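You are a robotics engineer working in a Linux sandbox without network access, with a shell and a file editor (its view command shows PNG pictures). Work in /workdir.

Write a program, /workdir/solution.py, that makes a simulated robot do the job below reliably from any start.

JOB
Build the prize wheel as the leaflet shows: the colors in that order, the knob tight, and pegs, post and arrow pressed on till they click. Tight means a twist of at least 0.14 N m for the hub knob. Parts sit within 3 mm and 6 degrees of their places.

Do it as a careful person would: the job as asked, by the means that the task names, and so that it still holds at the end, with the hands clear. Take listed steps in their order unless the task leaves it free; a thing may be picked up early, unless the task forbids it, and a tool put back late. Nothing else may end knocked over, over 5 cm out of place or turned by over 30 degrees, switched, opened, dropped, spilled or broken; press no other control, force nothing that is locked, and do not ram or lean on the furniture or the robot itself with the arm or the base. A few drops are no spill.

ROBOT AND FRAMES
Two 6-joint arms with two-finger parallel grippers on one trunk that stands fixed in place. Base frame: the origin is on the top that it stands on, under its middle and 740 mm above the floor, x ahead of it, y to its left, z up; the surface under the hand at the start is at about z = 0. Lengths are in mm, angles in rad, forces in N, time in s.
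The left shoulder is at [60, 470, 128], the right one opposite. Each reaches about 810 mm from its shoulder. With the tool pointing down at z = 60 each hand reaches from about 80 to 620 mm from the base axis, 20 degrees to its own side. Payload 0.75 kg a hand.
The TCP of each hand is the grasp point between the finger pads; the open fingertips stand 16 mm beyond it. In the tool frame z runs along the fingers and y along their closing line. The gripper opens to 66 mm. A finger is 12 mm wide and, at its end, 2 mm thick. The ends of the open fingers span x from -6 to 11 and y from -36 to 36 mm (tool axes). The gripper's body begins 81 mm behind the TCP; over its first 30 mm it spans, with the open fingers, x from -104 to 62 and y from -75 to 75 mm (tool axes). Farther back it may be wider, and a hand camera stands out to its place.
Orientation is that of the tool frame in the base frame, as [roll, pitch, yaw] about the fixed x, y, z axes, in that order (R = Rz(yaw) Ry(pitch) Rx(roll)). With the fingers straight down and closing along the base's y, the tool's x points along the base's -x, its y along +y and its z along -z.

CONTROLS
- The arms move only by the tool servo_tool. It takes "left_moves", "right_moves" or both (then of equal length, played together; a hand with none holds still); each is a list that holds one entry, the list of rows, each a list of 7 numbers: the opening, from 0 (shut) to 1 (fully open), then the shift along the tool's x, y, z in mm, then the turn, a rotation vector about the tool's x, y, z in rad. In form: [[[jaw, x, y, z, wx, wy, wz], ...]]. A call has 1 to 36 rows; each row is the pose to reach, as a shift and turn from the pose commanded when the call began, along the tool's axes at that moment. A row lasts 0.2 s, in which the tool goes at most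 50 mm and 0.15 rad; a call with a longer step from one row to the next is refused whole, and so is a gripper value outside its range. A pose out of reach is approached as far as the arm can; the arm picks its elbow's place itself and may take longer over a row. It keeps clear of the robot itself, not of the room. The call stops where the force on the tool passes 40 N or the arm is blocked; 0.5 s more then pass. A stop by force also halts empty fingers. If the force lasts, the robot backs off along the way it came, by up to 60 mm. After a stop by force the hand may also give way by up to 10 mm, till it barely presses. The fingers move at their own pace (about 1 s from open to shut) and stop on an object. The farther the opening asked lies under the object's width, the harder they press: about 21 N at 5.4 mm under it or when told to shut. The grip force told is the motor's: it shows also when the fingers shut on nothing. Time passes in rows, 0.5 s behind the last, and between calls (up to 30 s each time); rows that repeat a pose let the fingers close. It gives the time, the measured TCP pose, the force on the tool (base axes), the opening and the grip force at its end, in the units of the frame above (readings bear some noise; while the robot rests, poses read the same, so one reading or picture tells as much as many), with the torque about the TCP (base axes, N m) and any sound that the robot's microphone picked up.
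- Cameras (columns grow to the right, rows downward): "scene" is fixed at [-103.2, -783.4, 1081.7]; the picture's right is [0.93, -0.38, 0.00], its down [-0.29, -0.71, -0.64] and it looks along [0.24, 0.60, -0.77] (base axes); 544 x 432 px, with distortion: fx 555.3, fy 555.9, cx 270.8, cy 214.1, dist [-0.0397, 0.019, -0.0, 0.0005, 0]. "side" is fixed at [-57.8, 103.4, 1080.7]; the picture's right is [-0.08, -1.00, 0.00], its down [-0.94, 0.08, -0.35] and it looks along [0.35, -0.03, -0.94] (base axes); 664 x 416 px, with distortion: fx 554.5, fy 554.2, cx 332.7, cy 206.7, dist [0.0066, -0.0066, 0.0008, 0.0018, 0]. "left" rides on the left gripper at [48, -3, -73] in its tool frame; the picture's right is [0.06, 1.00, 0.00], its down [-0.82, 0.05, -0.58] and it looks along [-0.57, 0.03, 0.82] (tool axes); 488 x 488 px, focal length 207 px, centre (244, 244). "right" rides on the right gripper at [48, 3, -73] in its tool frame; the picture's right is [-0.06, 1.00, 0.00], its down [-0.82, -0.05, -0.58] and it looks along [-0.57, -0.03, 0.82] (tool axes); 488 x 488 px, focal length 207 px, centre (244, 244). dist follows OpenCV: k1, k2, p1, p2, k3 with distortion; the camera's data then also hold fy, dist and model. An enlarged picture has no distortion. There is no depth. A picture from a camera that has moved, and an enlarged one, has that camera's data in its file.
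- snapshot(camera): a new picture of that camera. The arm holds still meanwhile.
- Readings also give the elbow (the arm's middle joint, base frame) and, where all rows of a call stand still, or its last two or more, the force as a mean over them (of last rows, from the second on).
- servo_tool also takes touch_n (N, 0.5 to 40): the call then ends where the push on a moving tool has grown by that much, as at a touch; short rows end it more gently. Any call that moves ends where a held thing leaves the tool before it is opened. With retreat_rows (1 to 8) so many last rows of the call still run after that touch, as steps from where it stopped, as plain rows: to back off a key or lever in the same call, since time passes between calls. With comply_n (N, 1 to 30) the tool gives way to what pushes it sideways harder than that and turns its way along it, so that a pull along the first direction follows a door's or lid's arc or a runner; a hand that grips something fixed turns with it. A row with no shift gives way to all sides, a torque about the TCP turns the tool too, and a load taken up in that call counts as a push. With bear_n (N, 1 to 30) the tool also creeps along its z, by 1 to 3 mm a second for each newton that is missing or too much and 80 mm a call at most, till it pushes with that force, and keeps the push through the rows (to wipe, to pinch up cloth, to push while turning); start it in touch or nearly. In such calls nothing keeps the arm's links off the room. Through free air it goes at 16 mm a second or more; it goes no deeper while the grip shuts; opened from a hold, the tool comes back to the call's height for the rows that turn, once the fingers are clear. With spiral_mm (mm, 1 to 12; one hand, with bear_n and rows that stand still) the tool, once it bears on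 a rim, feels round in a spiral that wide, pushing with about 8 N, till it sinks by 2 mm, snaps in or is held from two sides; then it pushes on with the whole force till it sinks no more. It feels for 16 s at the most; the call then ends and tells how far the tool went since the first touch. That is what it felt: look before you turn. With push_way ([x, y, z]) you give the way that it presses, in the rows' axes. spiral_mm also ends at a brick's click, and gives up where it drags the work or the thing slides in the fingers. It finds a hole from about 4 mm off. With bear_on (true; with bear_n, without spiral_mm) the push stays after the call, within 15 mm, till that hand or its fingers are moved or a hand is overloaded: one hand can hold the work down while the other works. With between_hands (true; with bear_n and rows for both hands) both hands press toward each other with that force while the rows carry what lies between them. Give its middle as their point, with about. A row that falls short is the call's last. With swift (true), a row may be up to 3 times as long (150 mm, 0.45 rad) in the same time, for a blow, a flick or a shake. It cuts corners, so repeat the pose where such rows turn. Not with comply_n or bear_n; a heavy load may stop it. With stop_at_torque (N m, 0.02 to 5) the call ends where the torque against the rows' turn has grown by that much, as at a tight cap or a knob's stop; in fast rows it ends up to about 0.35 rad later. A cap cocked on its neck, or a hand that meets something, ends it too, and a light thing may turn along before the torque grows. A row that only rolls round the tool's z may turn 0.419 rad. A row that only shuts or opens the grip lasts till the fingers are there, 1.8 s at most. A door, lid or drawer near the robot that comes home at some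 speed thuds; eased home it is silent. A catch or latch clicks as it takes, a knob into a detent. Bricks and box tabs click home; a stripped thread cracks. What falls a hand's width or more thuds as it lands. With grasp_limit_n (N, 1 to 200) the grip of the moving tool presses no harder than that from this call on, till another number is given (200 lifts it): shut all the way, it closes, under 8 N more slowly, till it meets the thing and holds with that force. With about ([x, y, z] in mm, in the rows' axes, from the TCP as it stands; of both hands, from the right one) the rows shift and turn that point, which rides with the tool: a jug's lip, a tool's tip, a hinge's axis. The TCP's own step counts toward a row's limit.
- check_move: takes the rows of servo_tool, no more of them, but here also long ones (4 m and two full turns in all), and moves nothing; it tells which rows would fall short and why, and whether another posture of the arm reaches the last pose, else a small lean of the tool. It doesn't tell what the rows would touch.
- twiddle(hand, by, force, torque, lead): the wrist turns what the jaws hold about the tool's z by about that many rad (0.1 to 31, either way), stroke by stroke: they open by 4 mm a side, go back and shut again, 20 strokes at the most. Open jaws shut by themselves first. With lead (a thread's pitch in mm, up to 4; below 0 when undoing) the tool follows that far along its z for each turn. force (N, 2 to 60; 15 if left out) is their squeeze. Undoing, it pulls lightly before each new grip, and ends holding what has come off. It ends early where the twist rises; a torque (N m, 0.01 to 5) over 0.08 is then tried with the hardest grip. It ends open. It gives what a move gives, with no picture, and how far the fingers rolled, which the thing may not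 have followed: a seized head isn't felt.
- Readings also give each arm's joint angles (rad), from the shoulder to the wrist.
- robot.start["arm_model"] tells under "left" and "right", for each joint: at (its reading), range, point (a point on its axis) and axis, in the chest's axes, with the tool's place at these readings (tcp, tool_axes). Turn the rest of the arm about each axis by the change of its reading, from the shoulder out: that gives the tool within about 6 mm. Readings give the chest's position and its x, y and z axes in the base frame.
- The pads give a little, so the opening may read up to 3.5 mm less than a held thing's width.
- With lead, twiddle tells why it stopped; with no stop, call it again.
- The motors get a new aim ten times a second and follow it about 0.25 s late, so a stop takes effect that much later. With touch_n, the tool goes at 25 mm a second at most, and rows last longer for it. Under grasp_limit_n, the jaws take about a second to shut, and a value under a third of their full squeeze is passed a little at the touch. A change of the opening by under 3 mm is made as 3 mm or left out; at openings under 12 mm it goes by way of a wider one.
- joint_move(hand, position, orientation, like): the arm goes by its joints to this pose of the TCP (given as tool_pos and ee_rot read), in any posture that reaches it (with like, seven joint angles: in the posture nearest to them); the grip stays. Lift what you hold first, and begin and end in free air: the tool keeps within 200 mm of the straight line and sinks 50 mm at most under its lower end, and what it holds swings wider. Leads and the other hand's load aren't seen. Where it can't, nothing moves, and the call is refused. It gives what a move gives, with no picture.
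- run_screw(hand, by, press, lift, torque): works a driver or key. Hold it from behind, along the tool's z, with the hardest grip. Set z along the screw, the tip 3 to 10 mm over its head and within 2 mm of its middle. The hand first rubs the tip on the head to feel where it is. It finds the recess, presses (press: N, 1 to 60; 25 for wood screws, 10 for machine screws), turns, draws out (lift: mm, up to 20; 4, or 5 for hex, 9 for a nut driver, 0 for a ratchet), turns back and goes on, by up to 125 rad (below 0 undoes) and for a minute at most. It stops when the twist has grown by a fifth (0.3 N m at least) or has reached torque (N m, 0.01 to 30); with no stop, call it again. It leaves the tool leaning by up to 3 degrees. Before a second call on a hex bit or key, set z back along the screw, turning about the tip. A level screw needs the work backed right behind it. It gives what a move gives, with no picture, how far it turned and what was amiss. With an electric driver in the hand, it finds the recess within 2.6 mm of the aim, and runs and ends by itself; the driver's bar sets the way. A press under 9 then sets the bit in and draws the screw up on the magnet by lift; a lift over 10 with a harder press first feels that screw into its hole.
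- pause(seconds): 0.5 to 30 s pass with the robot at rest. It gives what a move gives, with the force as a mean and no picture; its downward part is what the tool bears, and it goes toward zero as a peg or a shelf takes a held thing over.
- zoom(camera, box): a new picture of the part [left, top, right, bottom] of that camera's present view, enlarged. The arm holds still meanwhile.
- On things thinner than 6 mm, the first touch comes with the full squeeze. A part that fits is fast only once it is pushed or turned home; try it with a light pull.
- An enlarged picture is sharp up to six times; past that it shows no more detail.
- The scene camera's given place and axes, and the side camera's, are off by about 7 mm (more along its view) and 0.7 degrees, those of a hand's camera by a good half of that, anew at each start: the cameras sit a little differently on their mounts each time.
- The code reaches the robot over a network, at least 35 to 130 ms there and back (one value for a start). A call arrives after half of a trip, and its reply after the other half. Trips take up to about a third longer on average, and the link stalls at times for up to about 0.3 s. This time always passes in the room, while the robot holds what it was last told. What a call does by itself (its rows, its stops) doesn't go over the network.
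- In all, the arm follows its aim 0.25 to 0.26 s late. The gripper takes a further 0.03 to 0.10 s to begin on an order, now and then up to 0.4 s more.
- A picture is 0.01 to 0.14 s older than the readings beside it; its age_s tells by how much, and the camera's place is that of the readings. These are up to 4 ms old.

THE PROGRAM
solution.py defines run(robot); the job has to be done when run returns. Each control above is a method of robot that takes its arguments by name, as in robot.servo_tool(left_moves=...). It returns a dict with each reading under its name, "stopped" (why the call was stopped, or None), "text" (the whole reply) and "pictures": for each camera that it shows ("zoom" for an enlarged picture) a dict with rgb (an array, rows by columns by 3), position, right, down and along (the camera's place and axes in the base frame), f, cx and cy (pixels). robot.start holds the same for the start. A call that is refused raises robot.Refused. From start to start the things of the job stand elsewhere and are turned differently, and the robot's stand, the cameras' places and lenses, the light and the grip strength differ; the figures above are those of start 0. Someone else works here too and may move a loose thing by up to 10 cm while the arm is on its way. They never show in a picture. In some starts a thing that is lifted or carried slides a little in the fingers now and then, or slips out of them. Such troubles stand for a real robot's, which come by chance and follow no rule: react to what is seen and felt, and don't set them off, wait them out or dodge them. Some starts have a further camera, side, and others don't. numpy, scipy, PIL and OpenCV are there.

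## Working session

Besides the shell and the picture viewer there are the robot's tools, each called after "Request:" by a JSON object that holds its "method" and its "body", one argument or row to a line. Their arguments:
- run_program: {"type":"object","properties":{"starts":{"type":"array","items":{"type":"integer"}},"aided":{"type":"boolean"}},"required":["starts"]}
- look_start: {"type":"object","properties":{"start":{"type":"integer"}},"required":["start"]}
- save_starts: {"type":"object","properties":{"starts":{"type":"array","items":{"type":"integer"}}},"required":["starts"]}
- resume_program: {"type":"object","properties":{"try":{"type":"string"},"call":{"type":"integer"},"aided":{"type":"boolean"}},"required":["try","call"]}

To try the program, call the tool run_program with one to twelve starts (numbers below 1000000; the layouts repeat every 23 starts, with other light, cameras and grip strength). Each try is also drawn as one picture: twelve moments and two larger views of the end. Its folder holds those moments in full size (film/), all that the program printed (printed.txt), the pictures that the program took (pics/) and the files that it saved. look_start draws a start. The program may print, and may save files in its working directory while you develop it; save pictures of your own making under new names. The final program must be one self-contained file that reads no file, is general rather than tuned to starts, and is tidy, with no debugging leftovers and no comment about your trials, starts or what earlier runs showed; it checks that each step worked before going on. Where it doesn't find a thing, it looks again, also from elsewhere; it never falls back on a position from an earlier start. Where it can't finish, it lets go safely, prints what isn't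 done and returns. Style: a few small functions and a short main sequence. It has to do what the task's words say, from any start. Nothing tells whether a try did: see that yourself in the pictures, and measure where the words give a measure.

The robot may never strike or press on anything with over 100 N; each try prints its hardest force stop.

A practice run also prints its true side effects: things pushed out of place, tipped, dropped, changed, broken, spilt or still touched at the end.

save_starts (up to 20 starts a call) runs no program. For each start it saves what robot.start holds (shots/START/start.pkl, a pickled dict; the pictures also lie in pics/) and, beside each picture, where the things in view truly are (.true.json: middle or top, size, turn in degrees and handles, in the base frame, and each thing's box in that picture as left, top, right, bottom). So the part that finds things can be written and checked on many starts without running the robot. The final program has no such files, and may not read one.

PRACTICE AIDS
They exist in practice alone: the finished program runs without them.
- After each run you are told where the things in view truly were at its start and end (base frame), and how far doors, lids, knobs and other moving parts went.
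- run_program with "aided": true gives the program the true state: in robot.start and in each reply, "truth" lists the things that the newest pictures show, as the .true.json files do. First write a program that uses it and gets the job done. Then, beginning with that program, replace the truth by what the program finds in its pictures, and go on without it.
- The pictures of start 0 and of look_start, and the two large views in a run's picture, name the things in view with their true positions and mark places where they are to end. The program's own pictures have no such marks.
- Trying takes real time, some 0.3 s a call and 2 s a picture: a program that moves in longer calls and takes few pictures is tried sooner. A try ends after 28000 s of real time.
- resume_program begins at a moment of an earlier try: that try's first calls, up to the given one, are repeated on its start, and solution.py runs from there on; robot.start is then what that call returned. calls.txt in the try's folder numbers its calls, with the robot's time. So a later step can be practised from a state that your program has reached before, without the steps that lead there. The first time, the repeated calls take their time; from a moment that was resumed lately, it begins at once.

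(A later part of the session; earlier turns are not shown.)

```bash
cd /workdir && cat src/f_find.py && cat sub.py
```

```text
# ---------------------------------------------------------------- finding things on the table

HUES = {"red": 357, "orange": 22, "yellow": 47, "green": 138, "blue": 218, "purple": 268}
PINK, BRASS = 343, 40
TABLE = np.array([[-40.0, -600], [680, 600]])
MAST = [Prism(circle(54), 0, 70), Prism(circle(36), 70, 150), Prism(circle(22), 150, 900)]
ARM_FOOT = [Prism(circle(104), 0, 30), Prism(circle(80), 30, 150), Prism(circle(50), 150, 300)]
WALL = [Prism(box(20, 1500, (790, 0)), 0, 900)]
FIXTURES = [(MAST + WALL, np.eye(4)), *((ARM_FOOT, flat(*shoulder(name)[:2])) for name in SIDE)]
# how a kind lies on the table, the usual way first: its pose, the height of its outline, the period of its turn, a step of that
RESTS = {"base": [(np.eye(4), PLATE_TOP, 2 * np.pi, 0.07)], "disc": [(np.eye(4), RIM_TOP, SIXTH, 0.07)],
         "wedge": [(np.eye(4), 14, 2 * np.pi, 0.15)], "arrow": [(np.eye(4), 9, 2 * np.pi, 0.15)],
         "knob": [(np.eye(4), 20, 1, 1)], "bearing": [(np.eye(4), 12, 1, 1)],
         "peg": [(LYING, 6.5, np.pi, 0.27), (np.eye(4), 20, 1, 1)],
         "post": [(np.eye(4), 54.5, np.pi, 0.27), (flat(-31, 0, np.pi / 2, 6.9) @ pose(turn=X * np.pi / 2), 13.8, np.pi, 0.15),
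                  (pose((-31, 0, 9.65), Y * np.pi / 2), 19.3, np.pi, 0.15)]}


def usual_rest(kind):
    return RESTS[kind][0][0]


def rest_of(kind, where):
    """The way of lying that is nearest to a pose."""
    return max((rest for rest, *_ in RESTS[kind]), key=lambda rest: rest[2, :3] @ where[2, :3])


class Thing:
    """A part. Once it is mounted on a parent, its place counts in that parent's frame."""

    def __init__(self, kind, where, rest=None):
        self.kind, self.shape, self.place, self.rest = kind, SHAPES[kind], where, rest
        self.parent = self.colour = self.hue = self.seat = None
        self.tight = self.in_the_way = False
        self.share, self.thread, self.tries, self.troubles, self.shunned = 1.0, 0.0, 0, 0, []

    def __str__(self):
        return f"{self.colour} {self.kind}" if self.colour else self.kind

    @property
    def pose(self):
        return self.parent.pose @ self.place if self.parent else self.place

    @pose.setter
    def pose(self, where):
        self.place = inv(self.parent.pose) @ where if self.parent else where

    @property
    def levelled(self):
        """Its pose, set truly on the table unless it lies on something else."""
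        if self.rest is None:
            return self.pose
        where = self.pose @ inv(self.rest)
        return flat(*where[:2, 3], yaw_of(where)) @ self.rest

    @property
    def solid(self):
        return self.shape, self.pose

    @property
    def middle(self):
        return apply(self.pose, extent(self.kind)[0])


def extent(kind):
    """The middle of a kind's shape, and its length from corner to corner."""
    points = np.concatenate([prism.points for prism in SHAPES[kind]])
    return (points.min(0) + points.max(0)) / 2, norm(points.max(0) - points.min(0))


def hue_gap(hue, other):
    return abs(wrap(hue - other, 360))


def same_hue(hue, other):
    """Whether two hues may be of one thing; a shadow shifts the cool ones more."""
    return hue_gap(hue, other) < (20 if hue_gap(other, 20) < 45 else 36)


def tint(views, thing):
    """The hue, saturation and brightness of a thing, as medians over the views; what is nearly black counts as grey."""
    prism = thing.shape[0]
    points = prism.points if thing.kind == "peg" else prism.points[len(prism.corners):]
    points = apply(thing.pose, np.concatenate([points.mean(0) + (points - points.mean(0)) * k for k in (0.6, 0.75)]))
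    colours = np.concatenate([view.colours(points) for view in views] + [np.zeros((1, 3))])
    hue, saturation, value = cv2.cvtColor(np.median(colours, 0).astype(np.float32)[None, None] / 255, cv2.COLOR_RGB2HSV)[0, 0]
    return hue, saturation * min(value / 0.3, 1), value


def looks_right(views, thing):
    hue, saturation, value = tint(views, thing)
    if not thing.colour:
        thing.hue = hue
    return {"wedge": same_hue(hue, thing.hue) and saturation > (0.5 if hue_gap(hue, 35) < 25 else 0.2),
            "arrow": hue_gap(hue, PINK) < 24 and saturation > 0.3,
            "peg": hue_gap(hue, BRASS) < 14 and saturation > 0.5, "knob": value < 0.45 and saturation < 0.5,
            "base": value < 0.6 and saturation < 0.4}.get(thing.kind, saturation < 0.65)


def name_colours(wedges):
    misses = [[hue_gap(wedge.hue, hue) ** 2 for hue in HUES.values()] for wedge in wedges]
    for row, column in zip(*optimize.linear_sum_assignment(misses)):
        wedges[row].colour = list(HUES)[column]


def near(views, point, most=4):
    """The closest views that show a point."""
    shown = [view for view in views if view.sees(point[None])[0] and norm(point - view.eye) < 2.2 * view.eye[2] + 60]
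    return sorted(shown, key=lambda view: norm(point - view.eye) / view.focal)[:most]


def edge_map(views, pieces, grid, cell):
    """The views' edges on a level grid, outside some convex pieces: strength and doubled direction, as a complex number."""
    total, cover = np.zeros(grid.shape[:2], np.complex64), np.zeros(grid.shape[:2], np.float32)
    for view in views:
        mask = view.free.copy()
        for points in pieces:
            view.cover(mask, points, 2)
        pixels, distance = view.pixel(grid), norm(grid - view.eye)
        seen = cv2.erode(view.sample(mask, pixels, cv2.BORDER_CONSTANT), np.ones((3, 3))) * (distance < 2.2 * view.eye[2] + 60)
        level = cv2.GaussianBlur(view.sample(view.smooth, pixels), (0, 0), 0.7)
        tensor = ((cv2.Sobel(level, -1, 0, 1) + 1j * cv2.Sobel(level, -1, 1, 0)) ** 2).sum(2) / 64
        floor = (7 * np.minimum(cell * view.focal / distance, 1.5)) ** 2
        weight = seen * (300 / distance) ** 3
        total += tensor / (abs(tensor) + floor) * weight
        cover += weight
    return total / (cover + 0.05)


def likely_places(views, kind, solids, area, count, cell, way=0, level=0):
    """The poses in an area where the outline of a kind, lying one of its ways at a level, matches the views' edges best."""
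    rest, height, period, step = RESTS[kind][way]
    grid = np.stack([*np.meshgrid(*(np.arange(a, b, cell) for a, b in area.T), indexing="ij")], -1)
    grid = np.insert(grid, 2, height + level, -1).astype(np.float32)
    pieces = [apply(where, prism.points) for shape, where in solids for prism in shape]
    edges = edge_map(views, [points for points in pieces if points[:, 2].max() > level + 6], grid, cell)
    parts = [cv2.GaussianBlur(np.ascontiguousarray(part), (0, 0), 0.8) for part in (edges.real, edges.imag)]
    points, ways = (np.concatenate(a) for a in zip(*(p.edges(apply(inv(rest), Z * 3000), cell / 2) for p in SHAPES[kind])))
    points, ways = apply(rest, points), ways @ rest[:3, :3].T
    keep = (abs(points[:, 2] - height) < 5) & (norm(ways[:, :2]) > 0.3)
    points, ways, half = points[keep, :2], ways[keep, :2], int(norm(points[:, :2]).max() / cell) + 2
    yaws, scores = np.arange(0, period, step), []
    for yaw in yaws:
        kernel = np.zeros((2 * half + 1,) * 2, np.complex64)
        across = turned(ways, yaw + np.pi / 2) @ [1, 1j]
        np.add.at(kernel, tuple((turned(points, yaw) / cell + half).round().astype(int).T), (across / abs(across)) ** 2)
        scores.append(sum(cv2.filter2D(part, -1, np.ascontiguousarray(k), borderType=cv2.BORDER_CONSTANT)
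                          for part, k in zip(parts, (kernel.real, kernel.imag))).astype(np.float16))
    best, which = np.max(scores, 0).astype(np.float32), np.argmax(scores, 0)
    peaks = np.argwhere((best == ndimage.maximum_filter(best, int(14 / cell) | 1)) & (best > 0.12 * len(points)))
    peaks = sorted(map(tuple, peaks), key=lambda peak: -best[peak])[:count]
    return [flat(*grid[peak][:2], yaws[which[peak]], level) @ rest for peak in peaks]


def shows_hole(views, where):
    """Whether the dark bore of a peg is seen where this pose has it."""
    bore = apply(where, np.insert(ring(1.6, 8), 2, 0, 1))
    return any((view.colours(bore).max(1) < 30).any() for view in views if apply(inv(where), view.eye)[2] < 0)


def settle(views, kind, guess, solids, slack, reach):
    """The best fit of a kind near a guess; a base, or a peg or post that lies, is also tried the other way round."""
    middle = apply(guess, extent(kind)[0])
    ways = [guess]
    if kind == "base" or (kind in ("peg", "post") and guess[2, 2] < 0.5):
        ways.append(pose(middle, Z * np.pi) @ pose(-middle) @ guess)
    solids = [solid for solid in solids if norm(solid[1][:2, 3] - middle[:2]) < 260]
    results = [fit_part(views, kind, way, slack, reach, solids) for way in ways]
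    return max(results, key=lambda result: result.share + 0.1 * shows_hole(views, result.pose) if kind == "peg" else result.merit())


def search(views, kind, solids, count, area=TABLE, least=0.6, way=0, level=0):
    """Up to count things of a kind that the views show apart from the known solids, the surest first."""
    found = []
    for guess in likely_places(views, kind, solids, area, count + 14, 3.0 if kind in ("base", "disc") else 1.5, way, level):
        thing = Thing(kind, guess, None if level else RESTS[kind][way][0])
        close = near(views, thing.middle)
        if close and looks_right(close, thing):
            result = settle(close, kind, guess, solids, (3, 3, 3, 0.1, 0.1, 0.15) if level else (3, 3, 0.3, 0.002, 0.002, 0.15), 3)
            thing.pose, thing.share = result.pose, result.share
            if result.share > least and result.count >= 12:
                found.append(thing)
    kept = []
    for thing in sorted(found, key=lambda thing: -thing.share):
        if all(norm(thing.middle - other.middle) > 12 for other in kept):
            kept.append(thing)
    return kept[:count]


def colour_wheels(view):
    """Rings of six patches of the wedges' colours in a picture, each as the patches' pixels by colour."""
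    hue, saturation, value = cv2.split(cv2.cvtColor(view.rgb.astype(np.float32) / 255, cv2.COLOR_RGB2HSV))
    nearest = np.argmin([hue_gap(hue, h) for h in HUES.values()], 0)
    patches = []
    for k, colour in enumerate(HUES):
        vivid = (saturation > (0.62 if colour in ("orange", "yellow") else 0.35)) & (value > 0.15) & (view.free > 0)
        mask = cv2.morphologyEx((vivid & (nearest == k)).astype(np.uint8), cv2.MORPH_OPEN, np.ones((3, 3)))
        _, _, stats, centres = cv2.connectedComponentsWithStats(mask)
        patches.append(centres[1:][stats[1:, 4] > 15] + 0.5)
    for seed in patches[3] if all(map(len, patches)) else ():
        spots = np.tile(seed, (6, 1))
        for _ in range(2):
            spots = np.array([found[norm(found - spots.mean(0)).argmin()] for found in patches])
        order = np.argsort(np.arctan2(*(spots - spots.mean(0)).T[::-1]))
        wheel = spots[order] - spots.mean(0)
        if norm(wheel + np.roll(wheel, 3, 0)).max() < 0.3 * norm(wheel).mean():
            yield {list(HUES)[k]: spots[k] for k in order}


def find_leaflet(views):
    """The leaflet, and the angle of each colour on its wheel "from above", counted from the side of the arrow."""
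    centre = np.array([48.0, -90, 0])
    options = []
    for view in views:
        for wheel in colour_wheels(view):
            pixels = np.array(list(wheel.values()))
            spot = view.on_level(pixels.mean(0), apply(LEANING, centre)[2])
            rays = view.on_level(pixels, 0) - view.eye
            for yaw in np.arange(-0.8, 0.81, 0.04):
                sheet = flat(0, 0, yaw) @ LEANING
                sheet[:3, 3] = spot - sheet[:3, :3] @ centre
                hits = view.eye + rays * ((spot - view.eye) @ sheet[:3, 2] / (rays @ sheet[:3, 2]))[:, None]
                spokes = (apply(inv(sheet), hits) - centre) @ [1j, -1, 0]
                options.append((abs(spokes - 20 * np.exp(1j * (wrap(-np.angle(spokes) + SIXTH / 2, SIXTH) + np.angle(spokes)))).mean(),
                                sheet, dict(zip(wheel, np.angle(spokes)))))
    for miss, sheet, angles in sorted(options, key=cheapest)[:12:3]:
        result = fit(near(views, apply(sheet, (100, 0, 0)), 8), SHAPES["leaflet"], sheet, (12, 12, 1, 0.003, 0.003, 0.1), 25)
        if miss < 2.5 and result.share > 0.6:
            return Thing("leaflet", result.pose), angles
    return None, None
def sub(path, old, new):
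    s=open(path).read(); assert s.count(old)==1,(path,old,s.count(old)); open(path,'w').write(s.replace(old,new))
def cut(path, start, end, new):
    s=open(path).read(); a=s.index(start); b=s.index(end,a+1) if end else len(s); open(path,'w').write(s[:a]+new+s[b:])
```

```bash
cd /workdir && cat src/j_hands.py
```

```text
# ---------------------------------------------------------------- looking closely

DISC_HEIGHT = 30.6


def hiders(bench, thing, *without):
    """The solids that may hide a thing from a camera."""
    return [solid for solid in bench.solids(thing, *without)[len(FIXTURES):] if norm(solid[1][:2, 3] - thing.middle[:2]) < 220]


def look_past(arm, centre, size):
    """A picture in which the held thing is masked."""
    view = arm.look(centre, size)
    for prism in arm.held.shape:
        view.cover(view.free, apply(arm.tool @ arm.carried, prism.points), 4)
    return view


def first_good(results, enough=0.8):
    """The first of some fits that is clearly right, or else the best."""
    best = None
    for result in results:
        best = max(best or result, result, key=Fit.merit)
        if best.share > enough or best.total < 10:
            break
    return best


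def around(where, distance):
    return [where] + [pose((*shift, 0)) @ where for shift in ring(distance, 6)]


def examine(bench, view, thing):
    """Corrects the place of a loose thing by a close view; tells whether it is there."""
    slack = (4, 4, *((2.5, 0.1, 0.1) if thing.rest is None else (0.4, 0.003, 0.003)), 0.001 if thing.kind == "bearing" else 0.2)
    result = first_good(settle([view], thing.kind, guess, hiders(bench, thing), slack, 5) for guess in around(thing.levelled, 6))
    dbg('examine', thing, result.count, round(result.share, 2), gap(thing.pose, result.pose))  #D
    there = result.share > (0.8 if thing.kind == "peg" and thing.rest is None else 0.68) and result.count > 20
    if there:
        thing.pose = result.pose
    return there


def verify(bench, thing):
    """Looks at a loose thing from close above; tells whether it is there."""
    views = (bench.view(arm, thing.middle, 215, size=extent(thing.kind)[1] + 40) for arm in bench.nearest(thing.middle))
    view = next(filter(None, views), None)
    there = view is not None and examine(bench, view, thing) and looks_right([view], thing)
    return there and all(other is thing or norm(thing.middle - other.middle) > 8 for other in bench.things)


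def check_hold(arm):
    """Measures how the held thing sits between the fingers; tells whether it was seen there."""
    thing, tips, expected = arm.held, arm.tool @ pose(TIPS), arm.tool @ arm.grasp
    view = arm.look(apply(expected, extent(thing.kind)[0]), extent(thing.kind)[1] + 18)
    slack, worth = ((0.7, 1.5, 0.7, 0.04, 0.03, 0.05), 20) if thing.kind in SNAP_FITS else ((0.7, 1, 0.7, 0.015, 0.015, 0.05), 2)
    prior = belief(expected, slack, tips)

    def attempt(x=0, z=0, turn=0, reach=4.0):
        guess = tips @ pose((x, 0, z), Y * turn) @ inv(tips) @ expected
        return fit_part([view], thing.kind, guess, (2.5, 0.8, 2.5, 0.01, 0.12, 0.04), reach, pivot=tips)

    result = first_good((attempt(reach=reach) for reach in (2.2, 4)), 0.87)
    if result.share < 0.87 or result.tempered(expected, prior, worth) is None:
        drop = -tips[2, [0, 2]] * extent(thing.kind)[0][2]
        slides = itertools.product([(0, 0), *ring(6, 4), 0.4 * drop, 0.7 * drop], (0, 0.2, -0.2, 0.45, -0.45, 0.8, -0.8))
        result = max([result] + [attempt(*shift, turn) for shift, turn in slides], key=Fit.merit)
    steady = result.tempered(expected, prior, worth)
    carried = inv(arm.tool) @ (result.pose if steady is None else steady)
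    dbg('hold', thing, result.count, round(result.share, 2), gap(arm.grasp, carried), arm.width, 'SLID' * (steady is None))  #D
    if result.share < 0.65:
        return False
    arm.carried = carried
    if steady is None:
        slide = pose(-TIPS) @ carried @ inv(arm.grasp) @ pose(TIPS)
        arm.grasp = pose(TIPS + slide[:3, 3] * (1, 0, 1), turn_of(slide) * Y) @ pose(-TIPS) @ arm.grasp
    return steady is not None or result.share > 0.85


def locate(bench, views, thing, slack):
    """Corrects the place of the base or the mounted disc; tells whether the views show it there."""
    base = bench.all("base")[0]
    base.pose = base.levelled
    if thing.parent:
        thing.place = flat(*AXLE, yaw_of(thing.place), DISC_HEIGHT)
    riders = [rider for rider in bench.things if rider.parent is thing]
    slacks, solids = (slack, slack, 0.7, 0.005, 0.005, 0.01 * slack), [(rider.shape, rider.place) for rider in riders]
    result = first_good(fit_part(views, thing.kind, guess, slacks, 2 + 1.5 * slack, hiders(bench, thing, *riders), riders=solids)
                        for guess in around(thing.pose, 4 * slack))
    dbg('locate', thing, result.count, round(result.share, 2), gap(thing.pose, result.pose))  #D
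    there = result.share > 0.55 and result.count > 20
    if there:
        base.pose = pose(gap(thing.pose, result.pose)[:3]) @ base.pose
        thing.pose = result.pose
    return there


def is_askew(kind, off, sharp):
    """Whether a part is too far off its seat; one view tells its height and tilt less sharply than several."""
    off, limits = np.r_[off[:2], max(off[2], 0), off[3:]], [2.6, 2.6, 2.5, 0.11, 0.11, np.inf]
    if kind == "wedge":
        off, limits = off - (0.5, 0, 0, 0, 0.025, 0), [2.2, 1.9, 2.4, 0.06, 0.07, 0.04]
    return (abs(off) > np.maximum(limits, 0 if sharp else (0, 0, 4.5, 0.11, 0.11, 0))).any()


def check_seat(bench, views, thing):
    """Counts a part as mounted if the views show it on the seat that it was brought to, and as loose if not."""
    (parent, seat), before = thing.seat, thing.pose
    thing.parent, thing.place = parent, raised(seat, thing.thread)
    result = first_good(fit_part(views, thing.kind, guess, (2, 2, 1.5, 0.05, 0.05, 0.05), 4, hiders(bench, thing))
                        for guess in around(thing.pose, 5) + [raised(thing.pose, 5)])
    off = gap(np.eye(4), inv(thing.pose) @ result.pose)
    there = result.share > (0.4 if thing.kind == "knob" else 0.7) and looks_right(views, thing)
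    dbg('seat', thing, result.count, round(result.share, 2), off, there)  #D
    if there and thing.kind == "knob" and norm(off[:2]) < 3:
        thing.thread = max(thing.thread + off[2] * (abs(off[2]) > 1.5), 0)
    elif not there or is_askew(thing.kind, off, len(views) > 2):
        thing.parent, thing.place, thing.rest = None, result.pose if there else before, None if there else thing.rest
    elif thing.kind == "disc":
        thing.pose = result.pose
    return thing.parent is not None


# ---------------------------------------------------------------- looking for what is not where it was

LEVELS = PLATE_TOP, DISC_HEIGHT + 9, DISC_HEIGHT + 21


def candidates(bench, views, thing, spot):
    """What may be a thing around a spot, lying in any of its ways on the table or on the wheel."""
    riders, wheel = [rider for rider in bench.things if rider.parent is thing], bench.all("base")[0].middle[:2]
    solids = bench.solids(thing, *riders) + [(SHAPES["leaflet"], bench.leaflet[1])]
    places = [(spot, 240, 0)] + [(wheel, 160, level) for level in LEVELS if norm(spot - wheel) < 130 and thing.kind != "base"]
    for (centre, radius, level), way in itertools.product(places, range(len(RESTS[thing.kind]))):
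        for found in search(views, thing.kind, solids, 3, np.clip([centre - radius, centre + radius], *TABLE), 0.7, way, level):
            if thing.kind != "wedge" or same_hue(found.hue, thing.hue):
                yield found


def find_again(bench, thing):
    """Looks for a thing first nearby, then on the wheel and all over the table, and makes sure of it from close by."""
    last, wheel = (np.clip(other.middle[:2], *TABLE) for other in (thing, bench.all("base")[0]))
    looks = [(bench.nearest(np.r_[spot, 0])[0], spot, yaw, 340) for spot in (last, wheel) for yaw in (0, 1.4, -1.4)]
    looks += [(arm, np.array([x, y * SIDE[arm.name]]), 0, 0) for spots in (SURVEY, SECOND_SURVEY) for arm in bench.arms for x, y in spots]
    before, views, tried = (thing.pose, thing.rest), [], []
    for arm, spot, yaw, size in looks:
        views += filter(None, [bench.view(arm, (*spot, 0), 300, yaw, size=size * (thing.kind not in ("base", "disc")))])
        for found in sorted(candidates(bench, views[-3:], thing, spot), key=lambda found: -found.share):
            mark = np.r_[found.middle, 10 * found.pose[2, 2]]
            if sum(norm(mark - other) < 6 for other in tried) < 1 + (found.share > 0.85):
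                tried.append(mark)
                thing.pose, thing.rest = found.pose, found.rest
                dbg('found again?', thing, last, found.middle, found.share)  #D
                if verify(bench, thing):
                    return
                thing.pose, thing.rest = before
    raise Trouble(f"the {thing} is lost")


def match_colours(views, disc, wedges):
    """Counts the disc's turn in whole pockets by the colours of the wedges on it."""
    def miss(place):
        disc.place = place
        return sum(min(hue_gap(hue, wedge.hue) + 40 * (saturation < 0.3), 40) for wedge in wedges for hue, saturation, _ in [tint(views, wedge)])

    disc.place = min([disc.place @ flat(0, 0, k * SIXTH) for k in range(6)], key=miss)


def look_over(bench, parts):
    """Finds the wheel anew with an empty hand, and checks the seats of these parts."""
    base, disc = bench.all("base")[0], bench.all("disc")[0]
    hub = apply(base.pose, (*AXLE, 0))
    arm = bench.nearest(hub)[0]
    views = list(filter(None, [bench.view(arm, hub + Z * 30, 240, *angles, size=300) for angles in ANGLES]))
    seen = disc.parent and locate(bench, views, disc, 3)
    if not locate(bench, views, base, 3) and not seen:
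        return find_again(bench, base)
    if seen:
        locate(bench, views, disc, 1)
        match_colours(views, disc, [wedge for wedge in bench.all("wedge") if wedge.parent])
    for part in parts:
        if part.seat:
            check_seat(bench, views, part)


# ---------------------------------------------------------------- taking and placing

def come_down(arm, tool):
    arm.play(column(arm, tool, 10)[::-1] + [arm.model.joints(tool)])


def go_up(arm):
    arm.play(column(arm, arm.model.tool(arm.goal), 8))


def moved(before, after):
    step = gap(before, after)
    return norm(step[:3]) > 5 or norm(step[3:]) > 0.2


def approach(bench, thing, seats):
    """Brings an open hand close over a thing, following it if it has moved; returns the plan for it."""
    for _ in range(6):
        room = bench.room(thing)
        picks = {(arm, grip): pick for (arm, grip), pick in pick_options(room, bench.arms, thing).items()
                 if arm.is_allowed(pick[1] @ grip.tool, grip.opening())}
        if not picks:
            (drag if verify(bench, thing) else find_again)(bench, thing)
            continue
        arm, grip, target, final = plan(room, bench.arms, thing, picks, seats, room if seats else bench.room_with_wheel())
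        thing.pose = picks[arm, grip][1]
        planned, size, arm.jaw = thing.pose, extent(thing.kind)[1] + 20, OPEN
        bench.travel(arm, planned @ grip.tool)
        there = examine(bench, arm.look(thing.middle, size), thing)
        if there and not moved(planned, thing.pose):
            arm.grip(grip.opening())
            tool = thing.pose @ grip.tool
            top = max(apply(thing.pose, prism.points)[:, 2].max() for prism in thing.shape)
            come_down(arm, raised(tool, top + 10 - apply(tool, TIPS)[2]))
            there = examine(bench, arm.look(thing.middle, size), thing)
            if there and not moved(planned, thing.pose):
                return arm, grip, target, final
        if not there:
            find_again(bench, thing)
            thing.shunned += [(arm, grip)] * (not moved(planned, thing.pose))
    raise Trouble(f"no hand gets at the {thing}")


def take(arm, thing, grip):
    """Picks a thing up from close over it."""
    arm.hover(thing.pose @ grip.tool, TIPS, 0.8)
    arm.sink(thing.pose @ grip.tool, TIPS)
    arm.grip(0)
    dbg('grip', arm.width, arm.reply[arm.name + '_grip_force'])  #D
    if abs(arm.width - grip.width + 1) > 4:
        raise Trouble(f"the fingers missed the {thing}")
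    carried = inv(arm.tool) @ thing.pose
    arm.carried = arm.grasp = pose(-Y * (carried @ grip.tool)[1, 3]) @ carried
    arm.held, arm.hold, arm.clicked, thing.seat = thing, grip, False, None
    go_up(arm)
    if not check_hold(arm):
        raise Trouble(f"the {thing} sits badly in the hand")


def let_go(arm, leeway):
    """Opens the fingers and lifts the hand."""
    if arm.held:
        arm.held.pose, arm.held = arm.tool @ arm.carried, None
    arm.grip(max(arm.jaw, arm.width + 2 + leeway))
    go_up(arm)


def lower_and_let_go(bench, arm, tool):
    """Comes down with the tool turned as in a pose till the held thing stands, and lets it go."""
    tool = raised(tool, -bench.room().spare(apply(tool, np.r_[finger_points(arm.width), arm.load]), 0))
    come_down(arm, raised(tool, 8))
    arm.glide(raised(tool, -1.5), 2.5)
    let_go(arm, 10)


def set_down(bench, arm, where):
    """Sets the held thing on the table, allowing for how it sits in the hand if the arm can."""
    thing, tool = arm.held, where @ arm.hold.tool
    bench.travel(arm, tool)
    if check_hold(arm) and bench.room().cost(arm, arm.model.joints(raised(where @ inv(arm.carried), 6)), arm.width) < np.inf:
        tool = where @ inv(arm.carried)
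    lower_and_let_go(bench, arm, tool)
    thing.pose, thing.rest, thing.seat, thing.in_the_way = where, rest_of(thing.kind, where), None, False


def put_aside(bench, arm):
    """Sets the held thing down on a free spot."""
    where = stopover(bench.room(), arm.held, {(arm, arm.hold): 0}, {(arm, arm.hold): 0})[3]
    if where is None:
        raise Trouble(f"there is no room for the {arm.held}")
    set_down(bench, arm, where)


def way_out(room, thing):
    """The shift along which a thing can slide to a roomy spot nearby."""
    spots, spare = room.free_spots(extent(thing.kind)[1] / 2)
    outline = np.concatenate([apply(thing.pose, prism.points) for prism in thing.shape]) * (1, 1, 0) + Z
    ways = np.insert(spots - thing.middle[:2], 2, 0, 1)
    for way in ways[np.argsort(norm(ways) - 2 * np.clip(spare, 0, 25))][:200]:
        if norm(way) > 30 and all(room.spare(outline + way * share, 0) > 0 for share in np.linspace(15 / norm(way), 1, 12)):
            return way
    raise Trouble(f"there is no room for the {thing}")


def drag(bench, thing):
    """Presses the shut fingertips on a thing that they can't take, and draws it into the open."""
    room = bench.room(thing)
    way, top = way_out(room, thing), (*thing.middle[:2], -2 - Room([thing.solid]).spare(thing.middle[None] * (1, 1, 0), 7))
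    holds = itertools.product(bench.arms, upright_grips(top, [(yaw, 0) for yaw in TURNS[::2]]))
    costs = [(grip.cost + sum(hold_cost(room, arm, where, grip, 0, 25) for where in (np.eye(4), pose(way))), arm, grip.tool)
             for arm, grip in holds]
    for cost, arm, tool in sorted(costs, key=cheapest):
        if cost < np.inf and arm.is_allowed(tool, 0):
            dbg('drag', thing, arm.name, cost, way, tool[:3, 2])  #D
            arm.jaw = 0
            bench.travel(arm, tool)
            come_down(arm, raised(tool, 8))
            arm.glide(tool, 2.5)
            arm.glide(pose(way) @ tool, 4, push=6)
            go_up(arm)
            thing.pose = pose(way) @ thing.pose
            return
    raise Trouble(f"no hand can reach the {thing}")


def free_hands(bench):
    """Lifts the hands after a trouble, and puts aside what they still hold."""
    for arm in bench.arms:
        thing = arm.held
        arm.relax()
        if thing and arm.width > min(grip.width for grip in GRIPS[thing.kind]) - 5:
            go_up(arm)
            put_aside(bench, arm)
        else:
            let_go(arm, 4)
            if thing and bench.room(thing).spare(thing.pose[None, :3, 3], 7) > 12:
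                thing.rest = usual_rest(thing.kind)
                thing.pose = thing.levelled
            elif thing:
                thing.rest = None
```

```bash
cd /workdir && cat src/k_steps.py src/l_main.py; cat lab/r9.py
```

```text
# ---------------------------------------------------------------- putting a part on its seat

# how far to shift a part sideways, in turn, when it does not go in
MISSES = [(0, 0), (0, 0), *ring(1.2, 4), (0, 0), *ring(2.2, 5)]
# the hardest push on a part that clicks home; beyond it a peg would slide in the fingers
HARDEST = {"peg": 21, "post": 39, "arrow": 39}


def height_over(arm, seat):
    return apply(inv(seat), (arm.tool @ arm.carried)[:3, 3])[2]


def press_home(arm, seat):
    """Pushes the held thing down from a hover, harder step by step till it clicks; False if it does not find its way in."""
    def is_on_top():
        return height_over(arm, seat) > ENTRY[kind] - 4.7 and not arm.clicked

    kind = arm.held.kind
    arm.dip(height_over(arm, seat) - ENTRY[kind] + 4)
    for push in range(3, HARDEST[kind] + 1, 3):
        arm.bear(push)
        dbg('  push', push, apply(inv(seat), (arm.tool @ arm.carried)[:3, 3]), arm.reply[arm.name + '_force'])  #D
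        if push == 9 and is_on_top() and kind != "peg":
            arm.feel()
            dbg('  push 99', apply(inv(seat), (arm.tool @ arm.carried)[:3, 3]))  #D
        if push == 9 and is_on_top():
            return False
        if arm.clicked or height_over(arm, seat) < -3.5:
            break
    arm.bear(0)
    if not arm.clicked:
        raise Trouble(f"the {arm.held} does not click")
    return True


def slide_home(arm, seat):
    """Lowers the held thing from a hover; tells whether it went down to where it rests."""
    kind = arm.held.kind
    entry, rest = ENTRY[kind], THREAD if kind == "knob" else 0
    for depth in (5, 4, 3):
        arm.dip(depth)
        dbg('  dip', apply(inv(seat), (arm.tool @ arm.carried)[:3, 3]), arm.reply[arm.name + '_force'])  #D
        if height_over(arm, seat) < entry - 2.5:
            break
    else:
        return False
    if entry - rest > 10:
        arm.glide(raised(seat, -2) @ inv(arm.carried), 3)
    if height_over(arm, seat) > rest + 0.5:
        arm.dip(3)
    dbg('  down', apply(inv(seat), (arm.tool @ arm.carried)[:3, 3]), arm.reply[arm.name + '_force'])  #D
    return height_over(arm, seat) < rest + 2.5


def insert(bench, arm, parent, seat):
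    """Brings the held thing over its seat and tries, looking anew each time, till it is home."""
    thing, entry = arm.held, ENTRY[arm.held.kind]

    def tool(height):
        return raised(parent.pose @ seat, height) @ inv(arm.carried)

    def make_sure_of_hold():
        if not check_hold(arm) or bench.room().spare(apply(tool(0), np.r_[finger_points(arm.width), BODY]), 0) < -4:
            raise Trouble(f"the {thing} sits badly in the hand")

    for _ in range(6):
        bench.travel(arm, tool(entry))
        make_sure_of_hold()
        views = [look_past(arm, parent.middle, 330)]
        if not locate(bench, views, parent, 3) and thing.kind != "disc":
            raise Trouble(f"the {parent} is not where it was")
        come_down(arm, tool(entry + 12))
        make_sure_of_hold()
        locate(bench, views + [look_past(arm, apply(parent.pose @ seat, Z * entry), 110)], parent, 1)
        arm.hover(pose((*MISSES[thing.tries % len(MISSES)], 0)) @ tool(entry), arm.carried[:3, 3], 0.45)
        if (press_home if thing.kind in SNAP_FITS else slide_home)(arm, parent.pose @ seat):
            return
        thing.tries += 1
        dbg('RETRY', thing)  #D
    raise Trouble(f"the {thing} does not go in")


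def confirm(bench, arm, thing):
    """Checks by a picture that a part that was let go is on its seat."""
    parent, seat = thing.seat
    views = [arm.look(apply(parent.pose @ seat, extent(thing.kind)[0]), extent(thing.kind)[1] + 60)]
    thing.parent, thing.place = parent, raised(seat, thing.thread)
    locate(bench, views, parent, 1)
    if not check_seat(bench, views, thing):
        raise Trouble(f"the {thing} is not on its seat")


# ---------------------------------------------------------------- screwing the knob on

THREAD, PITCH, STROKE = 7.4, 1.25, 2.8
# the wrist's torque when the knob is tight, with a margin for the joint's friction
TIGHT = 0.31


def knob_hold(arm, knob):
    """The tool's pose deep on the mounted knob, with the wrist turned back; None out of reach."""
    place = apply(knob.parent.pose @ knob.seat[1], Z * (max(knob.thread, 0) + 16))
    q = arm.model.joints(pose(place) @ DOWN)
    return None if strain(arm, q) == np.inf else arm.model.tool(np.r_[q[:5], -STROKE])


def regrip(arm, knob):
    """Opens the fingers, turns the wrist back and shuts them on the knob."""
    arm.follow([arm.command()] * 2)
    arm.grip(46)
    arm.roll(-STROKE)
    arm.hover(raised(knob_hold(arm, knob), -3.5), np.zeros(3), 0.8)
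    arm.grip(0)


def stroke(arm, knob):
    """Turns the knob, pushing it down, till the wrist's end or till the fingers slip; tells whether it got tight."""
    slips = 0
    while arm.goal[5] < STROKE - 0.05 and slips < 3:
        if arm.width < 28:
            raise Trouble("the knob slipped out of the fingers")
        gently = min(0.03 + 0.3 * (arm.goal[5] + STROKE), 0.15)
        step = min(1.4 if knob.thread > 1.2 else gently, STROKE - arm.goal[5])
        arm.roll(arm.goal[5] + step, 0.3, push=7)
        knob.thread -= PITCH * step / (2 * np.pi)
        twist = -forward(arm.name, arm.q)[:3, 2] @ arm.reply[arm.name + "_moment"]
        dbg('  roll', knob.thread, twist, arm.width, arm.tool[:3, 3]) if twist > 0.12 or arm.goal[5] > STROKE - 0.05 else 0  #D
        if twist > TIGHT:
            return True
        slips += twist > 0.17
    return False


def tighten(bench, knob):
    """Runs the knob down its thread, stroke by stroke, till it is tight and a look shows it down on the hub."""
    arms = [arm for arm in bench.arms if knob_hold(arm, knob) is not None]
    if not arms:
        raise Trouble("the knob is out of reach")
    arm = min(arms, key=lambda arm: strain(arm, arm.model.joints(knob_hold(arm, knob))))
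    arm.jaw = 46
    bench.travel(arm, knob_hold(arm, knob))
    locate(bench, [arm.look(knob.middle, 330)], knob.parent, 3)
    come_down(arm, raised(knob_hold(arm, knob), 4))
    for _ in range(14):
        regrip(arm, knob)
        if stroke(arm, knob):
            break
    else:
        raise Trouble("the knob does not get tight")
    arm.relax()
    let_go(arm, 10)
    knob.thread = 0
    confirm(bench, arm, knob)
    knob.tight = knob.thread == 0


# ---------------------------------------------------------------- the job

ORDER = "bearing", "disc", "knob", "wedge", "peg", "post", "arrow"


def pocket(bench, wedge):
    """A wedge's place on the disc: its colour keeps the angle that the leaflet gives it."""
    mounted = next((other for other in bench.all("wedge") if other.parent), None)
    turn = yaw_of(mounted.place) - bench.colours[mounted.colour] if mounted else -SIXTH * round(yaw_of(bench.all("disc")[0].place) / SIXTH)
    angle = bench.colours[wedge.colour] + turn
    return flat(0, 0, angle - wrap(angle - SIXTH / 2, SIXTH)) @ pose((WEDGE_RADIUS, 0, POCKET_FLOOR))


def seats_of(bench, thing):
    """What a part goes on, and the poses there in which it may be let go."""
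    base, disc = bench.all("base")[0], bench.all("disc")[0]
    if thing.kind == "wedge":
        return disc, [pocket(bench, thing) @ pose((26.3, 0, 0.3), Y * 0.1) @ pose(-X * 25.5)]
    if thing.kind == "peg":
        free = [stud for stud in STUDS if all(norm(peg.place[:2, 3] - stud) > 5 for peg in bench.all("peg") if peg.parent)]
        return disc, [flat(*stud, yaw, RIM_TOP) for stud in free for yaw in TURNS[::1 + (len(free) > 2)]]
    if thing.kind == "knob":
        return disc, [flat(0, 0, yaw, 30.8) for yaw in TURNS]
    spot, yaws, height = {"bearing": (AXLE, TURNS, PLATE_TOP), "disc": (AXLE, TURNS[::4], DISC_HEIGHT),
                          "post": (SOCKET, (0, np.pi), PLATE_TOP), "arrow": (SOCKET, (np.pi,), 72.5)}[thing.kind]
    return base, [flat(*spot, yaw, height) for yaw in yaws]


def mount(bench, thing):
    """Puts a part on its seat, or else where a hand can take it better."""
    parent, seats = (None, []) if thing.in_the_way else seats_of(bench, thing)
    arm, grip, target, final = approach(bench, thing, [parent.pose @ seat for seat in seats])
    thing.shunned.append((arm, grip))
    take(arm, thing, grip)
    if not final:
        set_down(bench, arm, target)
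        thing.shunned.pop()
        return
    seat = inv(parent.pose) @ target
    thing.seat, thing.thread = (parent, pocket(bench, thing) if thing.kind == "wedge" else seat), THREAD * (thing.kind == "knob")
    try:
        insert(bench, arm, parent, seat)
    except Trouble:
        if not arm.clicked:
            raise
    if thing.kind in SNAP_FITS:
        arm.held, (thing.parent, thing.place) = None, thing.seat
    let_go(arm, RELEASE[thing.kind] - 1)
    if thing.kind not in SNAP_FITS:
        confirm(bench, arm, thing)


def mark_hemmed_parts(bench):
    """Marks the parts that lie so near the base that the wheel would get in the hand's way."""
    hub = apply(bench.all("base")[0].pose, (*AXLE, 0))
    for thing in bench.things:
        if thing.kind in ORDER[2:] and norm(thing.middle - hub) < 230:
            gone = [other for other in bench.things if other.kind in ORDER[:ORDER.index(thing.kind) + 1]]
            now, later = (min((cost + grip.cost for (_, grip), (cost, _) in pick_options(room, bench.arms, thing).items()), default=np.inf)
                          for room in (bench.room(thing), bench.room_with_wheel(*gone)))
            thing.in_the_way = later > now + 3
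            dbg('hemmed', thing, now, later) if later > now + 1 else 0  #D


def next_part(bench):
    """The part whose turn it is; None when all are on."""
    for thing in bench.things:
        if thing.in_the_way:
            return thing
    for kind in ORDER:
        for yaw in (0.4, -0.4, 1.2, None):
            if len(bench.all(kind)) == PARTS[kind] and (bench.colours or kind != "wedge"):
                break
            if yaw is None:
                raise Trouble(f"a {kind} was not found" if bench.colours else "the leaflet was not found")
            bench.views = survey(bench, SURVEY + SECOND_SURVEY, 240, yaw)
            find_parts(bench, True)
        waiting = [thing for thing in bench.all(kind) if not thing.parent or (kind == "knob" and not thing.tight)]
        if waiting:
            return min(waiting, key=lambda thing: thing.troubles)
    return None


def recover(bench, thing, trouble):
    """Gets ready for another try at a part."""
    print(f"trouble with the {thing}: {trouble}")
    dbg('TROUBLE', trouble)  #D
    checkpoint(bench, 'trouble')  #D
    thing.troubles += 1
    thing.in_the_way &= thing.troubles < 3
    for _ in range(3):
        try:
            free_hands(bench)
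            look_over(bench, [thing] * (thing.kind not in SNAP_FITS))
            if not thing.parent and not verify(bench, thing):
                find_again(bench, thing)
            return
        except Trouble as further:
            print("and then:", further)
            dbg('FURTHER', further)  #D
    raise trouble


def build(bench):
    for _ in range(80):
        thing = next_part(bench)
        if thing is None:
            look_over(bench, bench.all("wedge"))
            thing = next_part(bench)
        if thing is None or thing.troubles > 7:
            return
        try:
            (tighten if thing.parent else mount)(bench, thing)
            if thing.kind == "wedge" and all(wedge.parent for wedge in bench.all("wedge")):
                look_over(bench, bench.all("wedge"))
            checkpoint(bench, str(thing))  #D
        except Trouble as trouble:
            recover(bench, thing, trouble)


def finish(bench):
    """Brings the hands clear and tells what is not done."""
    for arm in bench.arms:
        try:
            if arm.held:
                lower_and_let_go(bench, arm, arm.tool)
            bench.park(arm)
        except Trouble as trouble:
            print(trouble)
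    for kind in ORDER:
        count = PARTS[kind] - sum(thing.parent is not None and (kind != "knob" or thing.tight) for thing in bench.all(kind))
        if count:
            print(f"not done: {count} x {kind}")


def run(robot):
    robot = Tap(robot)  #D
    bench = Bench(robot)
    try:
        get_to_know(bench)
        mark_hemmed_parts(bench)
        checkpoint(bench, 'known')  #D
        build(bench)
    except Trouble as trouble:
        print("giving up:", trouble)
    finish(bench)
from lib import *
ims=[]
for v,d in fitviews('043_start74',[952,958,961],'peg'):
    r=fit([v],SHAPES['peg'],d['guess'],d['slack'],d['reach'],d['others'])
    im=draw(v,[(SHAPES['peg'],r.pose)],3,crop=40); cv2.putText(im,'%d %.2f'%(d['call'],r.share),(4,26),0,0.9,(255,0,0),2); ims.append(im)
montage(ims,'/workdir/tmp/a.png',3,480)
```

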